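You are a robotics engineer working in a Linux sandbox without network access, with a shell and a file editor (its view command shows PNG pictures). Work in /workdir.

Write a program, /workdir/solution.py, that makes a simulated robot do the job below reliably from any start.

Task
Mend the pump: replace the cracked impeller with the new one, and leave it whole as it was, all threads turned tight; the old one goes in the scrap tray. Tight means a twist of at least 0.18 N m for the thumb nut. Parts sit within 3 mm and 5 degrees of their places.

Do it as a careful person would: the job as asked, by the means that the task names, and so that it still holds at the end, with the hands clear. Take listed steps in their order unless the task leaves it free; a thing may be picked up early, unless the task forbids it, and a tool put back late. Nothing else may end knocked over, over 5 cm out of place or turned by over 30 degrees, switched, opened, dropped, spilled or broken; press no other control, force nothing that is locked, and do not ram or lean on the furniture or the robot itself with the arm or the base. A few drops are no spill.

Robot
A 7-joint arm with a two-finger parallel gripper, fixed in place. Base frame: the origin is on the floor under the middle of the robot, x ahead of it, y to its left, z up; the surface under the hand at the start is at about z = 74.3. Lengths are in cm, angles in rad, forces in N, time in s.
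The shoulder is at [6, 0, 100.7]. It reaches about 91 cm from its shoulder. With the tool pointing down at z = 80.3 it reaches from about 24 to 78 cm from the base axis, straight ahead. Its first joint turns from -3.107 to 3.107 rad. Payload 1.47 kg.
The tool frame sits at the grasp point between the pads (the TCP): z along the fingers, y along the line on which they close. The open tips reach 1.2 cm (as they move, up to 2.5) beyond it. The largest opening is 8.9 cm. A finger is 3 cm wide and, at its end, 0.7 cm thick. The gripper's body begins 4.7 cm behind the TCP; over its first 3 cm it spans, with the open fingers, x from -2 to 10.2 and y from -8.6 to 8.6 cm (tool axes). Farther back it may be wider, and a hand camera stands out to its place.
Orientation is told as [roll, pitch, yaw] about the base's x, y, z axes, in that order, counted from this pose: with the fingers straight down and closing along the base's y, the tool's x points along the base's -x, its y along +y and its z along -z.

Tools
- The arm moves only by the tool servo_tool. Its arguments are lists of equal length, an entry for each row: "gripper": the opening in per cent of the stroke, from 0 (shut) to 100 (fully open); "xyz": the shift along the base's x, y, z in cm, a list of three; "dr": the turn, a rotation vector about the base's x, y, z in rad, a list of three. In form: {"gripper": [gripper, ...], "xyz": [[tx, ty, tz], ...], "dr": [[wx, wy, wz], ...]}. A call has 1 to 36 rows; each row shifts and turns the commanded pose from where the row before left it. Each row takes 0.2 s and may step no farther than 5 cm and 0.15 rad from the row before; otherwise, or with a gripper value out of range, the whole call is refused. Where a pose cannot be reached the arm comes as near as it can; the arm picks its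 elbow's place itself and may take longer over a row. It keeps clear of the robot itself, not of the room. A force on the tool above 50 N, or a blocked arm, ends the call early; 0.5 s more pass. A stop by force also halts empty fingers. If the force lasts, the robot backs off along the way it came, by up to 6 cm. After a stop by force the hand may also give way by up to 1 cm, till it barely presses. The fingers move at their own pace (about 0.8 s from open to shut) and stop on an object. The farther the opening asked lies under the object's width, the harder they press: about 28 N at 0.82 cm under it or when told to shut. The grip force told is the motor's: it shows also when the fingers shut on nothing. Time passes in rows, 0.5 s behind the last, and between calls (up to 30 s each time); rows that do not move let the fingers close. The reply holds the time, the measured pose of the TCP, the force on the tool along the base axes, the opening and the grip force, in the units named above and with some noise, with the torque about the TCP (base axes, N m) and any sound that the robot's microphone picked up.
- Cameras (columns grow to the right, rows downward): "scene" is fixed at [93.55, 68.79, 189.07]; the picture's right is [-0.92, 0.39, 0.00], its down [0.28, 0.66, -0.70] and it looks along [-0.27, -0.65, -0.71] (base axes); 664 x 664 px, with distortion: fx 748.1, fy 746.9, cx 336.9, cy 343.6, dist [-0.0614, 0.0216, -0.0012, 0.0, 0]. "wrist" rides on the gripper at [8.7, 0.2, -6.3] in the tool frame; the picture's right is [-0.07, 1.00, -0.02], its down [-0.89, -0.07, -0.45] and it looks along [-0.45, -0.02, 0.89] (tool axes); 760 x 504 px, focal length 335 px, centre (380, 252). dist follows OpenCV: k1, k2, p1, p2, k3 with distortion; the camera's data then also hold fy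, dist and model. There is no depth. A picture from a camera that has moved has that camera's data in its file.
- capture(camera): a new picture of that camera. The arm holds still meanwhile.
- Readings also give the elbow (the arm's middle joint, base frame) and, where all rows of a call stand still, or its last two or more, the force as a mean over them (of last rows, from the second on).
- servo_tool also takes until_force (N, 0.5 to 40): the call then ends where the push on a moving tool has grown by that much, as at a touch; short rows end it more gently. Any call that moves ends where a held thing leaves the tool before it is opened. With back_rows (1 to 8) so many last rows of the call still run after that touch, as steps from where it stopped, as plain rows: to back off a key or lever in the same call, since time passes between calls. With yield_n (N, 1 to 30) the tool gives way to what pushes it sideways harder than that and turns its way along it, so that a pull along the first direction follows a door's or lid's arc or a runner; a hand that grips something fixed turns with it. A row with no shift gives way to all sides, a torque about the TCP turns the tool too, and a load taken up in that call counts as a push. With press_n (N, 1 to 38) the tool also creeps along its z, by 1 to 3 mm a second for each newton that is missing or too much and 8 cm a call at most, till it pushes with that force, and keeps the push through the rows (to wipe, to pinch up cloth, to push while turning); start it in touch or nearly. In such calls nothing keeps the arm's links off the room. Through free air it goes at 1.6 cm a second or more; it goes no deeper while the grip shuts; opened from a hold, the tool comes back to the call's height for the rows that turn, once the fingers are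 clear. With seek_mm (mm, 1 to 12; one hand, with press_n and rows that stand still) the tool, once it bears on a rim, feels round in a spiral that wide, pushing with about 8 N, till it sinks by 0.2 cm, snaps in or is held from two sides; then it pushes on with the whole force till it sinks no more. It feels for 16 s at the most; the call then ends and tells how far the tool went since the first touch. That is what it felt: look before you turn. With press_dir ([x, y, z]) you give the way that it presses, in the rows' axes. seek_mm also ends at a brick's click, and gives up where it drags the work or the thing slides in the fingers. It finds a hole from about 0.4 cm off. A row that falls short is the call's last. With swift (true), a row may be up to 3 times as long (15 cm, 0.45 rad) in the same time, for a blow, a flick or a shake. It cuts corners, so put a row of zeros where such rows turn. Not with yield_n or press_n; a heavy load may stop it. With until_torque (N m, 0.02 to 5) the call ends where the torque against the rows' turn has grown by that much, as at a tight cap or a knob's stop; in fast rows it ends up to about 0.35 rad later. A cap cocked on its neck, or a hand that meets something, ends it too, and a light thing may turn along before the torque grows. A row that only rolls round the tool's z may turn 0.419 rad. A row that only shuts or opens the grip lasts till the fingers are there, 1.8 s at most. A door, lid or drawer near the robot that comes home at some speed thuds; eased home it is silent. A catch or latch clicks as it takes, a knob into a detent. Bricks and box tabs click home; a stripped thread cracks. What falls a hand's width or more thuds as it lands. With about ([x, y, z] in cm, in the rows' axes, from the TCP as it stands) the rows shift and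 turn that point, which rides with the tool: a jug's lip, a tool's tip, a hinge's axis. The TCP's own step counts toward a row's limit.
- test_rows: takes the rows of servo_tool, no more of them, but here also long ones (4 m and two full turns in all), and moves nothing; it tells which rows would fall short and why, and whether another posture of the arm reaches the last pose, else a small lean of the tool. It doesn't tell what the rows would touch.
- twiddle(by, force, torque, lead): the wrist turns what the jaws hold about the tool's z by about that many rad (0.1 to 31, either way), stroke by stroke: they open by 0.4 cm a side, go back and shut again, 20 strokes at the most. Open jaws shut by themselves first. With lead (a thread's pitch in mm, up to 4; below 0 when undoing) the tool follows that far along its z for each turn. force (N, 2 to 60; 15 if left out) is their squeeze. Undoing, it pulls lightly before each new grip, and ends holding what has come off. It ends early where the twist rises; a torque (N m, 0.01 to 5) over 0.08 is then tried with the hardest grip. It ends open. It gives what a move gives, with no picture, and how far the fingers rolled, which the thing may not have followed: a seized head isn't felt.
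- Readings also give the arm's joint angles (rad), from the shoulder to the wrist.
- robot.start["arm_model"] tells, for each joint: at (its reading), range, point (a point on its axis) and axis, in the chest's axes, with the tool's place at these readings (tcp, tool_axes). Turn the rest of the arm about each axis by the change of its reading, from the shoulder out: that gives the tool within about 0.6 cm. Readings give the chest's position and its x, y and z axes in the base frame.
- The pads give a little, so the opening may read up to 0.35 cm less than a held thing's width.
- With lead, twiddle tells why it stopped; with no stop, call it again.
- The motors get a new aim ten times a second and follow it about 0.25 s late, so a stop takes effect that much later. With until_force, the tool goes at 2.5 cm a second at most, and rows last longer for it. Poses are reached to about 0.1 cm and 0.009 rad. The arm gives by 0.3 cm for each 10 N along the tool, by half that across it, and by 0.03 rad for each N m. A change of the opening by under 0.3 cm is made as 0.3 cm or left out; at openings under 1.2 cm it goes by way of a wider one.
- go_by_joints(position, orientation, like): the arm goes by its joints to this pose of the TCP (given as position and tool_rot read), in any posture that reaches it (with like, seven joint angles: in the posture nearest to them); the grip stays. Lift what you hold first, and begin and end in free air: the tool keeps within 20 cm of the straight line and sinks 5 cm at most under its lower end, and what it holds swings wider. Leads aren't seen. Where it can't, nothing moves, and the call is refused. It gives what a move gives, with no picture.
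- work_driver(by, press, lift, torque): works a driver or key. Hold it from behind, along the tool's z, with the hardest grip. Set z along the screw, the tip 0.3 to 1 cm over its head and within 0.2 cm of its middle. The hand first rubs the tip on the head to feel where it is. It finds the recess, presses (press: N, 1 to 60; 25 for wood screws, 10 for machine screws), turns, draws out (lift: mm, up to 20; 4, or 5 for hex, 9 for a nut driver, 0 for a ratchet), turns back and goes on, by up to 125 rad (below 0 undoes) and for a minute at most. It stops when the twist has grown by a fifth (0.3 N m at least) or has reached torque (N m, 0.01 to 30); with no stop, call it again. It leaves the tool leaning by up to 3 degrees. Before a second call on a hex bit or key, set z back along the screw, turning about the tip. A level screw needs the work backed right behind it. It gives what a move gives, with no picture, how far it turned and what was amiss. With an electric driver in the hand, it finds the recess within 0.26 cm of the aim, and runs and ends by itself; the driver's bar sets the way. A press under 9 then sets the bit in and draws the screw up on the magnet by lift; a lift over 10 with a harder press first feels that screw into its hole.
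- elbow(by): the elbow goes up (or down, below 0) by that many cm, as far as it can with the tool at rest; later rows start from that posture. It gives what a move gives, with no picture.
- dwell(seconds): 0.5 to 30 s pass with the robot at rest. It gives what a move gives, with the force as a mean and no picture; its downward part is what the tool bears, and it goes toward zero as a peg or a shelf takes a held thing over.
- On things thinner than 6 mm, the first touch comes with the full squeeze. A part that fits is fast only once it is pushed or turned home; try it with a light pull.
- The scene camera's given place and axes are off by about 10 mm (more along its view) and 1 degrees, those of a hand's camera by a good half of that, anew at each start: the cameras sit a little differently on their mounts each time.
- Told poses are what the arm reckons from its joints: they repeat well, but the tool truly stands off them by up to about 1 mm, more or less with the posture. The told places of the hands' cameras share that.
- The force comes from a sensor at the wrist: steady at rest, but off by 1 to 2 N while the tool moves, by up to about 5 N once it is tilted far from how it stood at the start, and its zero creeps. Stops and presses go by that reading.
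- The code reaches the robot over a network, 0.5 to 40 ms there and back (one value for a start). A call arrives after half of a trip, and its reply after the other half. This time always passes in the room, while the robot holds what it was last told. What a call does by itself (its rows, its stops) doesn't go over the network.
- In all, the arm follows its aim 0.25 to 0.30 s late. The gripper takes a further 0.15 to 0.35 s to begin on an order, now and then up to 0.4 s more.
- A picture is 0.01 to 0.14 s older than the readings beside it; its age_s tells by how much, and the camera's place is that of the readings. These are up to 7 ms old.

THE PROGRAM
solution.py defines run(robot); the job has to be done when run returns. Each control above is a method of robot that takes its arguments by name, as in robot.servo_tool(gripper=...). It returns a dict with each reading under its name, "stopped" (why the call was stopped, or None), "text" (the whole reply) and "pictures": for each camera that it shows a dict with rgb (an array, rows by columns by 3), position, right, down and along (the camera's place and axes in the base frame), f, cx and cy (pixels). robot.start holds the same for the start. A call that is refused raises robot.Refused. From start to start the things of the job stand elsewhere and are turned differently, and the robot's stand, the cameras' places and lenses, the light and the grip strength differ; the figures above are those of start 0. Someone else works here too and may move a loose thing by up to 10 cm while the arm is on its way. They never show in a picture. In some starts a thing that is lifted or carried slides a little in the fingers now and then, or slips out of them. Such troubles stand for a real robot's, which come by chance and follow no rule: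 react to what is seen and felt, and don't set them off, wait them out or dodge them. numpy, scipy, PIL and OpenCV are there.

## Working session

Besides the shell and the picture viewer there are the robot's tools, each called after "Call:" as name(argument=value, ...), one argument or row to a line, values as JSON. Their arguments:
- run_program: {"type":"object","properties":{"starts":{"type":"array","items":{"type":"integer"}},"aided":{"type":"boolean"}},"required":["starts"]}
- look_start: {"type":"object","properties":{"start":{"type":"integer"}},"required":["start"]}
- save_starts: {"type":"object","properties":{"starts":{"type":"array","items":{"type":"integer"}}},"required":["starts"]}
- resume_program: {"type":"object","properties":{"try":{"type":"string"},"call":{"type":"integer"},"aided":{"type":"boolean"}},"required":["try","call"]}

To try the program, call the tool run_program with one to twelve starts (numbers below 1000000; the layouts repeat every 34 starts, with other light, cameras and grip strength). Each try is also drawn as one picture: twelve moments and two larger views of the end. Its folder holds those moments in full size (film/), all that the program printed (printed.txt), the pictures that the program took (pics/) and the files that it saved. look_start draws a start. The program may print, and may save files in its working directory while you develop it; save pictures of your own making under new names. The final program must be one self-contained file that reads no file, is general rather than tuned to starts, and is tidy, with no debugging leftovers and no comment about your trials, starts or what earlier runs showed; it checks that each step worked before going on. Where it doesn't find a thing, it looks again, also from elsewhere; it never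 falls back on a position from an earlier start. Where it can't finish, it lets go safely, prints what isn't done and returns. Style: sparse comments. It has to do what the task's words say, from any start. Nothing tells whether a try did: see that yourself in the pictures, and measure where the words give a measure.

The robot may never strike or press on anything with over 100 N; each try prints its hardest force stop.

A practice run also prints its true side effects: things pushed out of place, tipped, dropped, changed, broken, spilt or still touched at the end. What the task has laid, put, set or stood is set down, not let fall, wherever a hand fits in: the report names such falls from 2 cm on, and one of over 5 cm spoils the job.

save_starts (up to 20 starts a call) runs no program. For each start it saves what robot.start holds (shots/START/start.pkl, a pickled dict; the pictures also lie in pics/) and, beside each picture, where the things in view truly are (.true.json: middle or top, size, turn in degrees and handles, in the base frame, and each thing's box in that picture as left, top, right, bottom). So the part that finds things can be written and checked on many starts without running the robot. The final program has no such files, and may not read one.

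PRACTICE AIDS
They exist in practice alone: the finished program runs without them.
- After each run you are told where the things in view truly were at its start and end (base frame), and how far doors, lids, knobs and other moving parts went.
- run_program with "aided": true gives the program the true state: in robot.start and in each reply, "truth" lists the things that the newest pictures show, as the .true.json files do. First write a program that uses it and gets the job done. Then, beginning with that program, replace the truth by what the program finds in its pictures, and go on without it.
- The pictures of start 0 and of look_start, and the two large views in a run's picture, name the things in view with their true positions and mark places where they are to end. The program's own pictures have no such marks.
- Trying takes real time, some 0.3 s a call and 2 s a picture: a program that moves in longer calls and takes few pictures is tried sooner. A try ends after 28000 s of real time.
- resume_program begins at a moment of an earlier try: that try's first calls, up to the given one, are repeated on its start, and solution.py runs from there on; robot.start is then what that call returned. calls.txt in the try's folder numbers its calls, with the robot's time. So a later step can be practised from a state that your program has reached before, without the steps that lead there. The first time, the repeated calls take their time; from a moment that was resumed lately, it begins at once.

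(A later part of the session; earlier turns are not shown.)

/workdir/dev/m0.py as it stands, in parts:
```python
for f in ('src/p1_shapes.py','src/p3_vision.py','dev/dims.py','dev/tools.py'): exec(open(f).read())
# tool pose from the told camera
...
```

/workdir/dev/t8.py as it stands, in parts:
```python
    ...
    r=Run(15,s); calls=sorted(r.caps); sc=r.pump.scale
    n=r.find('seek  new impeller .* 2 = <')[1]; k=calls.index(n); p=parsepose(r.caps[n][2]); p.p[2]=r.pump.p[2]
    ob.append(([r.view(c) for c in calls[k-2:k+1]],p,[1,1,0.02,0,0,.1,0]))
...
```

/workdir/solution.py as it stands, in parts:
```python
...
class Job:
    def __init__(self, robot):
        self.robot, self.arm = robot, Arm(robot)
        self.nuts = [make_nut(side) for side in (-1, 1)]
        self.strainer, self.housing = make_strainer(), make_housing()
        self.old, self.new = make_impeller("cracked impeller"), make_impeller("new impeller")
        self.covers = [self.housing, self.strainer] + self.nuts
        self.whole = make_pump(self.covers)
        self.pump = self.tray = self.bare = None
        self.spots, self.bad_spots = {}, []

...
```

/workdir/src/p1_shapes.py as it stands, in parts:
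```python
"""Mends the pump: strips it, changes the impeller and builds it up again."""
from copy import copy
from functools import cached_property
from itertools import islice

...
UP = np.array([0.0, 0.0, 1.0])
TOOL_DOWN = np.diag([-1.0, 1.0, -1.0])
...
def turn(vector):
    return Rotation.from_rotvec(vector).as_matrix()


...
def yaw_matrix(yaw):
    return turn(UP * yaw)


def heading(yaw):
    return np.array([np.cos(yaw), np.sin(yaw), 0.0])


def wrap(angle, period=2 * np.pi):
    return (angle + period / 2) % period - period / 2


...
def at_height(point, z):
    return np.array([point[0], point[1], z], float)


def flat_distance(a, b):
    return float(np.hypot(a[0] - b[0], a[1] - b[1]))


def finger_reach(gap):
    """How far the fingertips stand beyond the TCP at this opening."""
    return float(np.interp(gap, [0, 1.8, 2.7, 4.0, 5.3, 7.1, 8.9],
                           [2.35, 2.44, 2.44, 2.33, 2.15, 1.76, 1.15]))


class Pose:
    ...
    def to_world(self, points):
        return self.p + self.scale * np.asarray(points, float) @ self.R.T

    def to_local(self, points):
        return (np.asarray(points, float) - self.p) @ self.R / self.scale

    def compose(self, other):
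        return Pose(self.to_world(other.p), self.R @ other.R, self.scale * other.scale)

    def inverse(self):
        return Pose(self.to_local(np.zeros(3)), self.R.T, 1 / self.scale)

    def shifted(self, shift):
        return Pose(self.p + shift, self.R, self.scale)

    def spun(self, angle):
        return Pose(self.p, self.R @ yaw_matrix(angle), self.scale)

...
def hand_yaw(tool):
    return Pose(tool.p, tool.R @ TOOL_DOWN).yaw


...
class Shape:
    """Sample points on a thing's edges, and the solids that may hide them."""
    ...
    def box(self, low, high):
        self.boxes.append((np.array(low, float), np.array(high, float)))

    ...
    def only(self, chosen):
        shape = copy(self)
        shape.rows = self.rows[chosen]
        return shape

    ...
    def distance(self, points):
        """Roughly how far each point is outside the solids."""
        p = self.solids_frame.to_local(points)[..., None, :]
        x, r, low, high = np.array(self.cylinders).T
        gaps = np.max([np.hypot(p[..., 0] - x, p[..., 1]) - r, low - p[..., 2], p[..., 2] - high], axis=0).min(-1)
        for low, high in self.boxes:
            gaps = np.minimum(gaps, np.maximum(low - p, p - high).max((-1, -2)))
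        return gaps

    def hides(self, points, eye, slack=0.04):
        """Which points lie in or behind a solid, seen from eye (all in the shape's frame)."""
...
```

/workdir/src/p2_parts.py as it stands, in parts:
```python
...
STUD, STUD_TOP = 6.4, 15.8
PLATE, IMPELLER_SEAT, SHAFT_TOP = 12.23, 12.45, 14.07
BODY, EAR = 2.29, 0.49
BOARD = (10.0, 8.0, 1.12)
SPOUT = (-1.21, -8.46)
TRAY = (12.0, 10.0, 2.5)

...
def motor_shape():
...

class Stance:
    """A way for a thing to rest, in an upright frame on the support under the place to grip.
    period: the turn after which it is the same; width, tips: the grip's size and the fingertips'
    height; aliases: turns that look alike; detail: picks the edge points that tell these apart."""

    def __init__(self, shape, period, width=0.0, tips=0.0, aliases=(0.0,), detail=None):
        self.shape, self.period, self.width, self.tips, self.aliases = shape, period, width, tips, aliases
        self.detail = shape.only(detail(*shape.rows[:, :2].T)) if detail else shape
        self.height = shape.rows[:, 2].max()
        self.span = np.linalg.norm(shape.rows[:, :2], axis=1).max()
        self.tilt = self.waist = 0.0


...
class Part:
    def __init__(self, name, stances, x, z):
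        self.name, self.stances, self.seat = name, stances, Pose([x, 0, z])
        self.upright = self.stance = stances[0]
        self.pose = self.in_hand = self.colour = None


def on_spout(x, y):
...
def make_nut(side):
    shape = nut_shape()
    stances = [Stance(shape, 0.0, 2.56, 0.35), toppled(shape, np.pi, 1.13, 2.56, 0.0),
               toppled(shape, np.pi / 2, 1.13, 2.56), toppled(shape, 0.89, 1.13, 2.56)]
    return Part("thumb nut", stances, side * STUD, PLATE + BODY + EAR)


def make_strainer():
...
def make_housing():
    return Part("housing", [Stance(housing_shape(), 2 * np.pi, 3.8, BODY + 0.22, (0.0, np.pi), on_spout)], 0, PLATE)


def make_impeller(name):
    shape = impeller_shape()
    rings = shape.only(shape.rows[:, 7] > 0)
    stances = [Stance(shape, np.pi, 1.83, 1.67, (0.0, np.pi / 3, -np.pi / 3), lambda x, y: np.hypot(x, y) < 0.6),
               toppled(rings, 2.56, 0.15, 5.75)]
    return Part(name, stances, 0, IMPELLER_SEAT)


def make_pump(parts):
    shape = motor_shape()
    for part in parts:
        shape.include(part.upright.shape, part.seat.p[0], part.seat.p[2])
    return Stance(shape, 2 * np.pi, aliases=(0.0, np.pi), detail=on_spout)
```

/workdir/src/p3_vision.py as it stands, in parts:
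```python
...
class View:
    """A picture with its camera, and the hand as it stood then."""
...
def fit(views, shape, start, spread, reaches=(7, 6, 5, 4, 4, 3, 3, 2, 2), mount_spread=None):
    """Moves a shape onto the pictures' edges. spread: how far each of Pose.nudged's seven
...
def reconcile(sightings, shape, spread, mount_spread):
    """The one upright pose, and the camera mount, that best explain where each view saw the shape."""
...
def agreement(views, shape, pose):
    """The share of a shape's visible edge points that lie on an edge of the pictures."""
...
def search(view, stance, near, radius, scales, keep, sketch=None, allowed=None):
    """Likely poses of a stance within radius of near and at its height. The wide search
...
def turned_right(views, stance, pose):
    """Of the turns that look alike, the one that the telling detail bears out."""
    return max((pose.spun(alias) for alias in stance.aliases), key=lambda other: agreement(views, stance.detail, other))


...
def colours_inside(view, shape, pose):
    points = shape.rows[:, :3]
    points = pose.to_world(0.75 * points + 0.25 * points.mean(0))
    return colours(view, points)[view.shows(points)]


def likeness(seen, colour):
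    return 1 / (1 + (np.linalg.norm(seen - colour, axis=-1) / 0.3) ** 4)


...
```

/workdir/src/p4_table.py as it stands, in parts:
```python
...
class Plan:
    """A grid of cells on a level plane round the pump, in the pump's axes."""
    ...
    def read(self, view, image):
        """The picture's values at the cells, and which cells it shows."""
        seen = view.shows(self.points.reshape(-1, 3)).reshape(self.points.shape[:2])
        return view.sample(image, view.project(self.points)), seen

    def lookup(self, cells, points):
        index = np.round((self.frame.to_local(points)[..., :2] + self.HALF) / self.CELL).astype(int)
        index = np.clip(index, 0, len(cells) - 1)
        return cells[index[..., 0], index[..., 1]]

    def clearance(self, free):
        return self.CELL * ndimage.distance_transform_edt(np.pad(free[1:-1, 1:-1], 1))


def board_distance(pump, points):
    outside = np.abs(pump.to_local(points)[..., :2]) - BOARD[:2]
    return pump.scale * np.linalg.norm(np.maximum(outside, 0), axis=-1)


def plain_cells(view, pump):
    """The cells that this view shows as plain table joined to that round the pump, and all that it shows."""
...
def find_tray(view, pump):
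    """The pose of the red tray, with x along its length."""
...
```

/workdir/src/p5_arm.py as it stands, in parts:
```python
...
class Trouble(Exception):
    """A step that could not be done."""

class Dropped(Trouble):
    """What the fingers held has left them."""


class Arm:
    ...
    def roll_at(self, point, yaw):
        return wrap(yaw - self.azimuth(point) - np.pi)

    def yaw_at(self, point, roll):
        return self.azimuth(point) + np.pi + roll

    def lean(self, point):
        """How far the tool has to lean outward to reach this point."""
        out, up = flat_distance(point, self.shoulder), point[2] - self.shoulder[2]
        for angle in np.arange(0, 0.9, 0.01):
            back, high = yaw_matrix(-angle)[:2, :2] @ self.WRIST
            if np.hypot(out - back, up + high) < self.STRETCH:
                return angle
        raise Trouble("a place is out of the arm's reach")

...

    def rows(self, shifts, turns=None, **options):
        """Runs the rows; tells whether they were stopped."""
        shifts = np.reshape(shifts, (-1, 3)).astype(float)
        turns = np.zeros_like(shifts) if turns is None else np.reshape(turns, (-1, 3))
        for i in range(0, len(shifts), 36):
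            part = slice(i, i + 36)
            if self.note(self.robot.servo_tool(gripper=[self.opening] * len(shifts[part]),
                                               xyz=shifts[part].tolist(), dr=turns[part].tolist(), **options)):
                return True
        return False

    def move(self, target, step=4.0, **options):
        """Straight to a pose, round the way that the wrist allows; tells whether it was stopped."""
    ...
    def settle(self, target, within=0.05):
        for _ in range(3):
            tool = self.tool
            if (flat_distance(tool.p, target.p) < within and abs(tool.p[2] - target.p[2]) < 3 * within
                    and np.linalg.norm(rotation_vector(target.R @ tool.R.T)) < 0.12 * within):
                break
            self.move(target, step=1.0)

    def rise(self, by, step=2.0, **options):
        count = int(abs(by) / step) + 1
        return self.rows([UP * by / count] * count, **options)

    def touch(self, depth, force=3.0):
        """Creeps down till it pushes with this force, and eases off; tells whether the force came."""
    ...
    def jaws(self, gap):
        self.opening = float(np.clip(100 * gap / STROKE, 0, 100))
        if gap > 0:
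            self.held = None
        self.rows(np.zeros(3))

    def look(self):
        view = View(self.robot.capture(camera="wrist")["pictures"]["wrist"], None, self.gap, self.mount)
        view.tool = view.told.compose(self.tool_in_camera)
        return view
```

View /workdir/v/a.png

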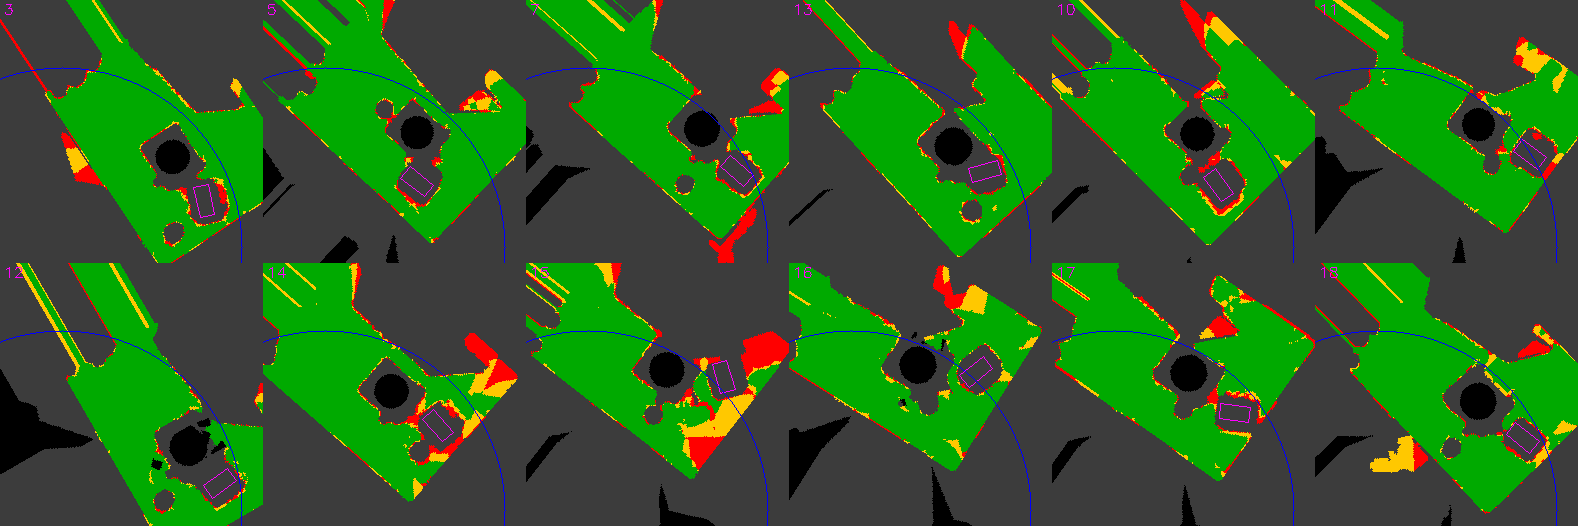

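```bash
cd /workdir && python - <<'E'
s=open('src/p1_shapes.py').read()
s=s.replace('''        x, r, low, high = np.array(self.cylinders).T
        gaps = np.max([np.hypot(p[..., 0] - x, p[..., 1]) - r, low - p[..., 2], p[..., 2] - high], axis=0).min(-1)
        for low, high in self.boxes:
            gaps = np.minimum(gaps, np.maximum(low - p, p - high).max((-1, -2)))
        return gaps
''','''        gaps = [np.maximum(low - p, p - high).max(-1) for low, high in self.boxes]
        gaps += [np.max([np.hypot(p[..., 0] - x, p[..., 1]) - r, low - p[..., 2], p[..., 2] - high], axis=0)
                 for x, r, low, high in self.cylinders]
        return np.min(gaps, axis=0)
''').replace("p = self.solids_frame.to_local(points)[..., None, :]","p = self.solids_frame.to_local(points)")
s=s.replace('from copy import copy','from collections import namedtuple\nfrom copy import copy').replace('from itertools import islice','from itertools import chain, islice, product')
open('src/p1_shapes.py','w').write(s)

s=open('src/p2_parts.py').read()
s=s.replace('''class Stance:''','''def tray_shape():
    shape = Shape()
    x, y, z = np.multiply(TRAY, [0.5, 0.5, 1])
    for side in (-1, 1):
        shape.box([side * (x - 0.4) - 0.4, -y, 0], [side * (x - 0.4) + 0.4, y, z])
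        shape.box([-x, side * (y - 0.4) - 0.4, 0], [x, side * (y - 0.4) + 0.4, z])
    return shape


class Stance:''')
s=s.replace("TRAY = (12.0, 10.0, 2.5)","TRAY, TRAY_FLOOR = (12.0, 10.0, 2.5), 0.4")
s=s.replace("        self.pose = self.in_hand = self.colour = None\n","        self.pose = self.in_hand = self.colour = None\n        self.misses = []  # places where it was thought to be, and was not\n")
open('src/p2_parts.py','w').write(s)

s=open('src/p5_arm.py').read()
s=s.replace('''class Dropped(Trouble):
    """What the fingers held has left them."""
''','''class Mishap(Trouble):
    """A step that went wrong, and may be tried again."""
''')
a=s.index('    def lean('); b=s.index('    def rows(')
s=s[:a]+'''    def reaches(self, tool):
        x, y, z = (tool.to_world(-self.WRIST[1] * UP) - self.shoulder) @ tool.R
        return np.hypot(np.hypot(x, y) - self.WRIST[0], z) < self.STRETCH

    def pointing_down(self, point, yaw):
        """The tool at a point, leaning outward as far as the reach needs it."""
        axis = np.cross(heading(self.azimuth(point)), UP)
        for lean in np.arange(0, 0.9, 0.02):
            tool = Pose(point, turn(axis * lean) @ yaw_matrix(yaw) @ TOOL_DOWN)
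            if self.reaches(tool):
                return tool
        raise Trouble("a place is out of the arm's reach")

    def note(self, reading):
        """Takes in a reply; tells whether the call was stopped."""
        self.reading = reading
        if self.held and (self.gap < 0.6 or "left the tool" in str(reading["stopped"])):
            part, self.held = self.held, None
            part.pose = self.tool.compose(part.in_hand)
            self.reading = self.robot.dwell(seconds=3)
            raise Mishap(f"the {part.name} slipped from the fingers")
        return bool(reading["stopped"])

    def fly(self, target):
        """Through free air to a pose, with the elbow up; tells whether it was stopped."""
        like = [self.azimuth(target.p), 0.3, 0.0, 1.3, 0.0, 1.3, -self.roll_at(target.p, hand_yaw(target))]
        angles = Rotation.from_matrix(target.R @ TOOL_DOWN).as_euler("xyz").tolist()
        try:
            stopped = self.note(self.robot.go_by_joints(position=target.p.tolist(), orientation=angles, like=like))
        except self.robot.Refused:
            stopped = self.move(target, step=2.5)
        if not stopped:
            self.tare = np.array(self.reading["wrist_force"], float)
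        return stopped

'''+s[b:]
open('src/p5_arm.py','w').write(s)
E
cat > src/p5b_bench.py <<'E'
# ---------------------------------------------------------------- what is where

SURE = 0.55    # the agreement from which a shape counts as seen
LIKELY = 0.35  # and from which it is worth a closer look

Sighting = namedtuple("Sighting", "merit stance pose", defaults=(0.0, None, None))


def hand_points(gap):
    """Points on the fingers (the first 18), their links, the camera and the wrist, in the tool's frame."""
    tip = finger_reach(gap)
    fingers = [[x, side * (gap / 2 + out), tip - up] for out, up in ((0, 0), (0.7, 0), (1.4, 2.5), (4.2, 6))
               for x in (-1.5, 0, 1.5) for side in (-1, 1)]
    camera = list(product((6.5, 10.5), (-4, 0, 4), (-4.7, -8)))
    wrist = [r * heading(a) - back * UP for r, back in ((3.5, 8), (4.5, 12), (4.5, 16), (4.5, 20), (8, 25))
             for a in np.arange(8) * np.pi / 4]
    return np.vstack([fingers, camera, wrist])


class Bench:
    """The pump, its parts, the tray and the table round them."""

    def __init__(self, shoulder):
        self.shoulder = shoulder
        self.nuts = [make_nut(side) for side in (-1, 1)]
        self.strainer, self.housing = make_strainer(), make_housing()
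        self.old, self.new = make_impeller("cracked impeller"), make_impeller("new impeller")
        self.covers = [self.housing, self.strainer] + self.nuts
        self.parts = self.covers + [self.old, self.new]
        self.whole, self.motor = make_pump(self.covers), motor_shape()
        self.pump = self.tray = self.plan = self.bare = self.tabletop = self.doubtful = None

    @property
    def scale(self):
        return self.pump.scale

    @property
    def table(self):
        return self.pump.p[2]

    @property
    def top(self):
        return self.table + self.whole.height * self.scale

    def home(self, part):
        return self.pump.compose(part.seat)

    def is_home(self, part):
        offset = self.home(part).to_local(part.pose.p)
        return part.stance is part.upright and np.hypot(*offset[:2]) < 0.6 and abs(offset[2]) < 0.9

    def in_tray(self, point):
        return self.tray is not None and (np.abs(self.tray.to_local(point)[:2]) < np.divide(TRAY[:2], 2)).all()

    def on_pump(self, point):
        return point[2] > self.table + 4

    def take_stock(self, views):
        """Notes the covers' places and colours, and maps the table."""
        for part in self.covers:
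            part.pose = self.home(part)
            self.note_colour(part, views)
        plan = self.plan = Plan(self.pump)
        plain, seen = np.sum([plain_cells(view, self.pump) for view in views], axis=0)
        self.bare = plain > 0.5 * seen
        near_pump = board_distance(self.pump, plan.points) < 2
        near_tray = np.linalg.norm(plan.points - self.tray.p, axis=-1) < 9
        beyond = plan.clearance(~((plain > 0) | near_pump | near_tray))
        out = np.linalg.norm((plan.points - self.shoulder)[..., :2], axis=-1)
        self.tabletop = (beyond < 4) & (out > 20) & (out < 85)
        # Whatever stands behind the pump may be tall.
        self.doubtful = (plan.clearance(beyond < 4) < 4) & (out > flat_distance(self.pump.p, self.shoulder))

    def note_colour(self, part, views):
        part.colour = np.median(np.vstack([colours_inside(view, part.stance.shape, part.pose) for view in views]), axis=0)

    def solids(self, but):
        others = [(part.stance.shape, part.pose) for part in self.parts if part is not but and part.pose]
        return [(self.motor, self.pump), (tray_shape(), self.tray)] + others

    # ------------------------------------------------------------ finding a part in a picture

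    def levels(self):
        """The heights at which a part may rest, each with a test of where."""
        def off_board(points):
            return (np.abs(self.pump.to_local(points)[..., :2]) > np.subtract(BOARD[:2], 0.5)).any(-1)

        def on_board(points):
            return board_distance(self.pump, points) < 0.5

        def over_motor(points):
            return np.linalg.norm(self.pump.to_local(points)[..., :2], axis=-1) < STUD + 1.5

        high = [PLATE, SHAFT_TOP, PLATE + BODY + EAR / 2, STUD_TOP, self.whole.height]
        levels = [(0.0, off_board), (BOARD[2], on_board)] + [(z, over_motor) for z in high]
        return [(self.table + z * self.scale, where) for z, where in levels]

    def merit(self, view, part, stance, pose):
        merit = agreement([view], stance.shape, pose)
        seen = colours_inside(view, stance.shape, pose)
        if part.colour is not None and len(seen):
            merit -= 0.5 * max(0.7 - likeness(seen, part.colour).mean(), 0)
        return merit - 0.1 * sum(np.linalg.norm(pose.p - miss) < 1.5 for miss in part.misses)

    def seek(self, view, part, near=None, stances=None):
        """The likeliest sighting of a part: close to a point, or else anywhere."""
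        eye, solids = view.camera().p, self.solids(part)
        places = [(at_height(self.pump.p, z), 9 if self.on_pump(z * UP) else 50, where) for z, where in self.levels()]
        if near is not None:
            places = [(at_height(near, z), 2, where) for z, where in self.levels() if abs(z - near[2]) < 1.3]
        found = [Sighting()]
        for stance, (centre, radius, where) in product(stances or part.stances, places):
            def allowed(points):
                fine = where(points) & self.plan.lookup(self.tabletop, points)
                for shape, pose in solids:
                    fine[fine] = ~shape.hides(pose.to_local(points[fine]), pose.to_local(eye))
                return fine

            for pose in search(view, stance, centre, radius, (self.scale,), 8 if radius > 9 else 2, allowed=allowed):
                pose = fit([view], stance.shape, pose, [1, 1, 0.02, 0, 0, 0.2 * bool(stance.period), 0])
                pose = turned_right([view], stance, pose)
                found.append(Sighting(self.merit(view, part, stance, pose), stance, pose))
        for merit, stance, level in sorted(found, key=lambda seen: -seen.merit)[:3]:
            if stance:
                pose = fit([view], stance.shape, level, [1, 1, 0.4, 0.1, 0.1, 0.2 * bool(stance.period), 0])
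                if -0.15 < pose.p[2] - level.p[2] < 1.3:
                    found.append(Sighting(self.merit(view, part, stance, pose) - 0.1, stance, pose))
        return max(found, key=lambda seen: seen.merit)

    def believe(self, part, seen):
        """Takes a sighting as true. A symmetrical part is taken to have turned the least that it can have."""
        pose, period = seen.pose, seen.stance.period
        if period and part.pose:
            pose = pose.spun(period * np.round(wrap(part.pose.yaw - pose.yaw) / period))
        part.stance, part.pose = seen.stance, pose

    # ------------------------------------------------------------ room for the hand and for parts

    def crowding(self, part, tools, gap):
        """For each pose of the tool, how much is in the hand's way; from about 1 on it would touch."""
        hand = hand_points(gap)
        points = np.array([tool.to_world(hand) for tool in tools])
        room = np.min([pose.scale * shape.distance(pose.to_local(points)) for shape, pose in self.solids(part)], axis=0)
        fingers, body = points[:, :12], points[:, 18:]
        low = body[..., 2] < self.table + 5
        unsure = self.plan.lookup(self.doubtful, body) | low & ~self.plan.lookup(self.bare, body)
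        openness = ndimage.gaussian_filter(self.bare.astype(float), 2 / Plan.CELL)
        return (2.5 * np.maximum(0.5 - room[:, :18].min(1), 0) + 0.5 * np.maximum(2.5 - room[:, 18:].min(1), 0)
                + 2.5 * unsure.mean(1) + 0.3 * (1 - self.plan.lookup(openness, fingers).min(1)))

    def open_spots(self, part, shunned):
        """Bare places for a part with their cost, best first: near the pump and far from the table's edges."""
        plan = self.plan
        out = np.linalg.norm((plan.points - self.shoulder)[..., :2], axis=-1)
        inland = ndimage.gaussian_filter((self.bare & (out < 78)).astype(float), 11 / plan.CELL)
        cost = 0.02 * np.linalg.norm(plan.local, axis=-1) - 2 * inland
        free = self.bare.copy()
        for shape, pose in self.solids(part)[1:]:
            free &= shape.distance(pose.to_local(plan.points + UP * 0.3)) > 1
        for point in shunned:
            free &= np.linalg.norm(plan.points - point, axis=-1) > part.stance.span
        room = plan.clearance(free)
        chosen = (room > 2.5) & (out > 32) & (out < 66) & (np.indices(room.shape) % 4 == 0).all(0)
        order = np.argsort(cost[chosen])
        return plan.points[chosen][order], cost[chosen][order], room


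E
cat > src/p6_job.py <<'E'
# ---------------------------------------------------------------- the job

TABLE = 74.3       # roughly; it is measured
THREAD = 0.1       # the studs' pitch
TIGHTEN_TO = 0.27  # N m; tight is 0.18
PITCHES = (-0.38, 1.12)  # how far the hand can pitch at the table, with its camera down and up

# pitch: about the line on which the fingers close; offset: of the part across the fingers' width
Grip = namedtuple("Grip", "yaw pitch offset", defaults=(0.0, 0.0))


class Job:
    def __init__(self, robot):
        self.robot, self.arm = robot, Arm(robot)
        self.bench = Bench(self.arm.shoulder)

    # ------------------------------------------------------------ getting about

    @property
    def scale(self):
        return self.bench.scale

    @property
    def work_yaw(self):
        """The hand's yaw at the pump: the fingers close across the line of the studs."""
        pump = self.bench.pump
        return min((pump.yaw, pump.yaw + np.pi), key=lambda yaw: abs(self.arm.roll_at(pump.p, yaw)))

    @property
    def clear_height(self):
        part = self.arm.held
        return self.bench.top + (2 + max(part.in_hand.p[2], 2.5) if part else 7)

    def backed_out(self, tool):
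        """The point over everything from which the tool points at where it is."""
        return tool.to_world(UP * (self.clear_height - tool.p[2]) / min(tool.R[2, 2], -0.7))

    def rise_clear(self):
        arm = self.arm
        if arm.tool.p[2] < self.clear_height - 0.6:
            point = at_height(self.backed_out(arm.tool), self.clear_height)
            arm.move(arm.pointing_down(point, arm.yaw), step=3.0)

    def travel(self, point, yaw, height=None):
        """Up, and over everything to above a point, or as far out towards it as is easy to reach."""
        arm = self.arm
        self.rise_clear()
        point = point - heading(arm.azimuth(point)) * max(flat_distance(point, arm.shoulder) - 70, 0)
        if arm.fly(arm.pointing_down(at_height(point, height or self.clear_height), yaw)):
            raise Mishap("the arm met something on its way")

    def approach(self, target, force=5):
        """Over everything and down to a pose; tells whether the hand met something."""
        self.travel(self.backed_out(target), hand_yaw(target))
        return self.arm.move(target, until_force=force)

    # ------------------------------------------------------------ the survey

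    def glimpses(self):
        arm, pictures = self.arm, self.robot.start["pictures"]
        yield View(pictures["wrist"], arm.tool, arm.gap)
        yield View(pictures["scene"])
        for azimuth in (-0.7, -1.4, 0.0, 0.7, 1.4):
            point = at_height(arm.shoulder + 48 * heading(azimuth), TABLE + 40)
            arm.fly(arm.pointing_down(point, arm.yaw_at(point, -2.6)))
            yield arm.look()

    def spot_pump(self, view, near, radius):
        whole, near = self.bench.whole, at_height(near, TABLE)
        shape = whole.shape
        if radius > 20:
            board = Stance(shape.only(shape.rows[:, 2] == BOARD[2]), np.pi)
            poses = search(view, whole, near, radius, (0.95, 1.0, 1.05), 10, sketch=board)
        else:
            poses = search(view, whole, near, radius, np.arange(0.86, 1.15, 0.02), 3)
        poses = [fit([view], shape, pose, [1, 1, 1.5, 0.015, 0.015, 0.1, 0.04]) for pose in poses]
        best = max(poses, key=lambda pose: agreement([view], shape, pose), default=None)
        return turned_right([view], whole, best) if best and agreement([view], shape, best) > SURE else None

    def find_pump(self):
        arm = self.arm
        for view in self.glimpses():
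            pose = self.spot_pump(view, np.zeros(3), 85)
            if pose:
                arm.fly(arm.pointing_down(at_height(pose.p, TABLE + 32), arm.yaw_at(pose.p, -2.5)))
                view = arm.look()
                pose = self.spot_pump(view, pose.p, 9)
            if pose:
                self.bench.pump = pose
                return view
        raise Trouble("the pump is not to be seen")

    def measure_pump(self):
        """Measures the pump together with the wrist camera's mount; gives the views that it took."""
        arm, bench = self.arm, self.bench
        views = [self.find_pump()]
        for roll in (-2.5, -1.2, 0.0, 1.3, 2.6):
            self.travel(bench.pump.p, arm.yaw_at(bench.pump.p, roll), bench.top + 8)
            views.append(arm.look())
        views += islice(self.lookouts(), 2)
        sightings = [(view, self.spot_pump(view, bench.pump.p, 3)) for view in views]
        sightings = [(view, pose) for view, pose in sightings if pose]
        for _, pose in sightings:
            alike = [(view, other) for view, other in sightings if abs(wrap(other.yaw - pose.yaw)) < 0.2]
            if len(alike) >= 5:
                break
        else:
            raise Mishap("the pump could not be measured")
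        spread, mount_spread = [2, 2, 2, 0, 0, 0.1, 0.1], [0.6] * 3 + [0.012] * 3
        pose = reconcile(alike, bench.whole.shape, spread, mount_spread)
        bench.pump = fit(views, bench.whole.shape, pose, spread, (4, 3, 3, 2, 2, 2), mount_spread)
        return views

    def feel_height(self):
        """Level pictures can't tell the camera's height from the pump's; a touch can."""
        arm, bench = self.arm, self.bench
        self.travel(bench.pump.p, self.work_yaw)
        arm.jaws(0)
        if not arm.rise(-8, step=0.25, until_force=2.5):
            raise Mishap("the pump's top is not where it was seen")
        error = arm.tool.p[2] - finger_reach(0) - bench.top
        arm.rise(3)
        bench.pump = bench.pump.shifted(UP * error)
        arm.mount[:3] -= error * arm.tool_in_camera.R[:, 2]

    def survey(self):
        views = self.measure_pump()[::-1]
        self.feel_height()
        self.locate_tray(views)
        self.bench.take_stock(views)
        view = self.locate(self.bench.new, views)
        self.bench.note_colour(self.bench.new, [view])

    # ------------------------------------------------------------ finding loose things

    def lookouts(self, near=None):
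        """Views of the table: first from over a pose, then from places round the pump."""
        arm, pump = self.arm, self.bench.pump
        if near:
            first = np.clip(arm.roll, -2.4, 2.4)
            for roll in (first, first + 2.1, first - 2.1):
                self.travel(near.p, arm.yaw_at(near.p, np.clip(wrap(roll), -Arm.ROLL, Arm.ROLL)), self.bench.top + 7)
                yield arm.look()
        outward = heading(arm.azimuth(pump.p))
        for along, across, roll in ((-17, -15, 2.7), (-17, 15, -2.7), (-9, 18, 0), (-9, -18, 0),
                                    (-3, -22, 1.6), (-3, 22, -1.6), (2, 0, 0)):
            point = pump.p + along * outward + across * np.cross(UP, outward)
            self.travel(point, arm.yaw_at(point, roll), self.bench.table + 36)
            yield arm.look()

    def locate_tray(self, views=()):
        for view in chain(views, self.lookouts(self.bench.tray)):
            tray = find_tray(view, self.bench.pump)
            if tray:
                self.bench.tray = tray
                return
        raise Trouble("the scrap tray is not to be seen")

    def locate(self, part, views=()):
        """Finds a loose part, where it was last or anywhere; gives the view that shows it."""
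        bench, best, shown = self.bench, Sighting(), None
        for view in chain(views, self.lookouts(part.pose)):
            seen = bench.seek(view, part, part.pose.p, [part.stance]) if part.pose else Sighting()
            if seen.merit < SURE:
                seen = bench.seek(view, part)
            if seen.merit > best.merit:
                best, shown = seen, view
            if best.merit > SURE + 0.05:
                break
        if best.merit < LIKELY:
            raise Trouble(f"the {part.name} is not to be seen")
        bench.believe(part, best)
        return shown

    # ------------------------------------------------------------ taking a part

    def opening_for(self, part):
        return part.stance.width * self.scale + (1.1 if part in self.bench.nuts else 1.5)

    def grip_pose(self, part, grip, back=0.0):
        """The tool's pose for a grip on a part, with the fingers' corners just clear of its support."""
        stance = part.stance
        point, width = part.pose.to_world(UP * stance.tips), stance.width * self.scale
        turned = self.arm.pointing_down(point + UP * 3, grip.yaw).R @ turn([0, grip.pitch, 0])
        dip = abs(turned[2, 0]) * 1.5 + turned[2, 0] * grip.offset + abs(turned[2, 1]) * (width / 2 + 1.2)
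        point = point + UP * max(dip + 0.12 - stance.tips * self.scale, 0)
        return Pose(point - turned @ [grip.offset, 0, finger_reach(width) + back], turned)

    def over(self, part, grip, by):
        return self.grip_pose(part, grip, (part.stance.height - part.stance.tips) * self.scale + by)

    def choose_grip(self, part, failed):
        """The grip on a loose part that is squarest and has most room, and is unlike those that failed."""
        arm, bench = self.arm, self.bench
        if not part.stance.period:
            yaws = self.work_yaw + np.arange(12) * np.pi / 6
        elif part in (bench.old, bench.new) and part.stance is part.upright:
            yaws = part.pose.yaw + self.work_yaw - bench.home(part).yaw + np.arange(12) * np.pi / 6
        else:
            yaws = part.pose.yaw + np.array([0, np.pi])
        yaws = [yaw for yaw in yaws if abs(arm.roll_at(part.pose.p, yaw)) < Arm.ROLL + 0.15]
        offsets = (0, 0.45, -0.45, 0.9, -0.9, 1.3, -1.3) if part in bench.nuts else (0, 0.6, -0.6)
        grips = [Grip(*values) for values in product(yaws, (0, 0.15, -0.15, 0.3, -0.3, 0.45, -0.45, 0.6), offsets)]
        tools = [self.grip_pose(part, grip) for grip in grips]
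        cost = bench.crowding(part, tools, self.opening_for(part))
        point, reach = part.pose.to_world(UP * part.stance.tips), finger_reach(part.stance.width * self.scale)
        for i, (grip, tool) in enumerate(zip(grips, tools)):
            shallow = tool.to_local(point)[2] - reach
            cost[i] += 2 * abs(grip.pitch) + 0.4 * abs(grip.offset) + 1.5 * shallow + 10 * (not arm.reaches(tool))
            cost[i] += 0.03 * abs(wrap(grip.yaw - self.work_yaw))
            cost[i] += sum(2 * np.exp(-(wrap(grip.yaw - other.yaw) / 0.5) ** 2 - ((grip.pitch - other.pitch) / 0.2) ** 2)
                           for other in failed)
        return grips[cost.argmin()]

    def hover(self, part, grip):
        """Brings the open fingers just over a part; tells whether they got there."""
        self.rise_clear()
        self.arm.jaws(self.opening_for(part))
        return not self.approach(self.over(part, grip, 1.0))

    def look_closely(self, part, views):
        """From just over a part, sees how it lies; tells whether that is much as was thought."""
        bench, stance, pose = self.bench, part.stance, part.pose
        view = self.arm.look()
        seen = bench.seek(view, part, pose.p)
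        if seen.merit < LIKELY:
            part.misses.append(pose.p)
            return False
        bench.believe(part, seen._replace(pose=turned_right(views + [view], seen.stance, seen.pose)))
        return True

    def close_on(self, part, grip):
        """From just over a part, takes it; tells whether the fingers hold it."""
        arm, target = self.arm, self.grip_pose(part, grip)
        arm.settle(self.over(part, grip, 0.4), 0.1)
        if not arm.move(target, step=0.3, until_force=4):
            arm.settle(target)
        elif arm.tool.p[2] - target.p[2] < 0.45:
            arm.rise(0.15)
        else:
            return False
        return self.shut_on(part)

    def shut_on(self, part):
        arm = self.arm
        arm.jaws(0)
        if not 0.5 < arm.gap / (part.stance.width * self.scale) < 1.2:
            arm.jaws(self.opening_for(part))
            return False
        arm.held, part.in_hand = part, arm.tool.inverse().compose(part.pose)
        return True

    def come_over(self, part, failed):
        """Finds a loose part and brings the fingers just over it; gives the grip that they are set for."""
        arm, bench = self.arm, self.bench
        views = [self.locate(part)]
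        for _ in range(8):
            grip = self.choose_grip(part, failed)
            if part is bench.new and part.stance is part.upright and not grip.pitch:
                self.approach(arm.pointing_down(part.pose.p + 6.5 * heading(grip.yaw) + 11 * UP, grip.yaw))
                views = [arm.look()]  # straight down its bore
            if not self.hover(part, grip):
                failed.append(grip)
            elif self.look_closely(part, views):
                better = self.choose_grip(part, failed, like=grip)
                if abs(wrap(better.yaw - grip.yaw)) < 0.3 and better.pitch == grip.pitch:
                    return better
                continue
            views = [self.locate(part)]
        raise Mishap(f"the hand can't get at the {part.name}")
E
echo
```

```text
(no output)
```

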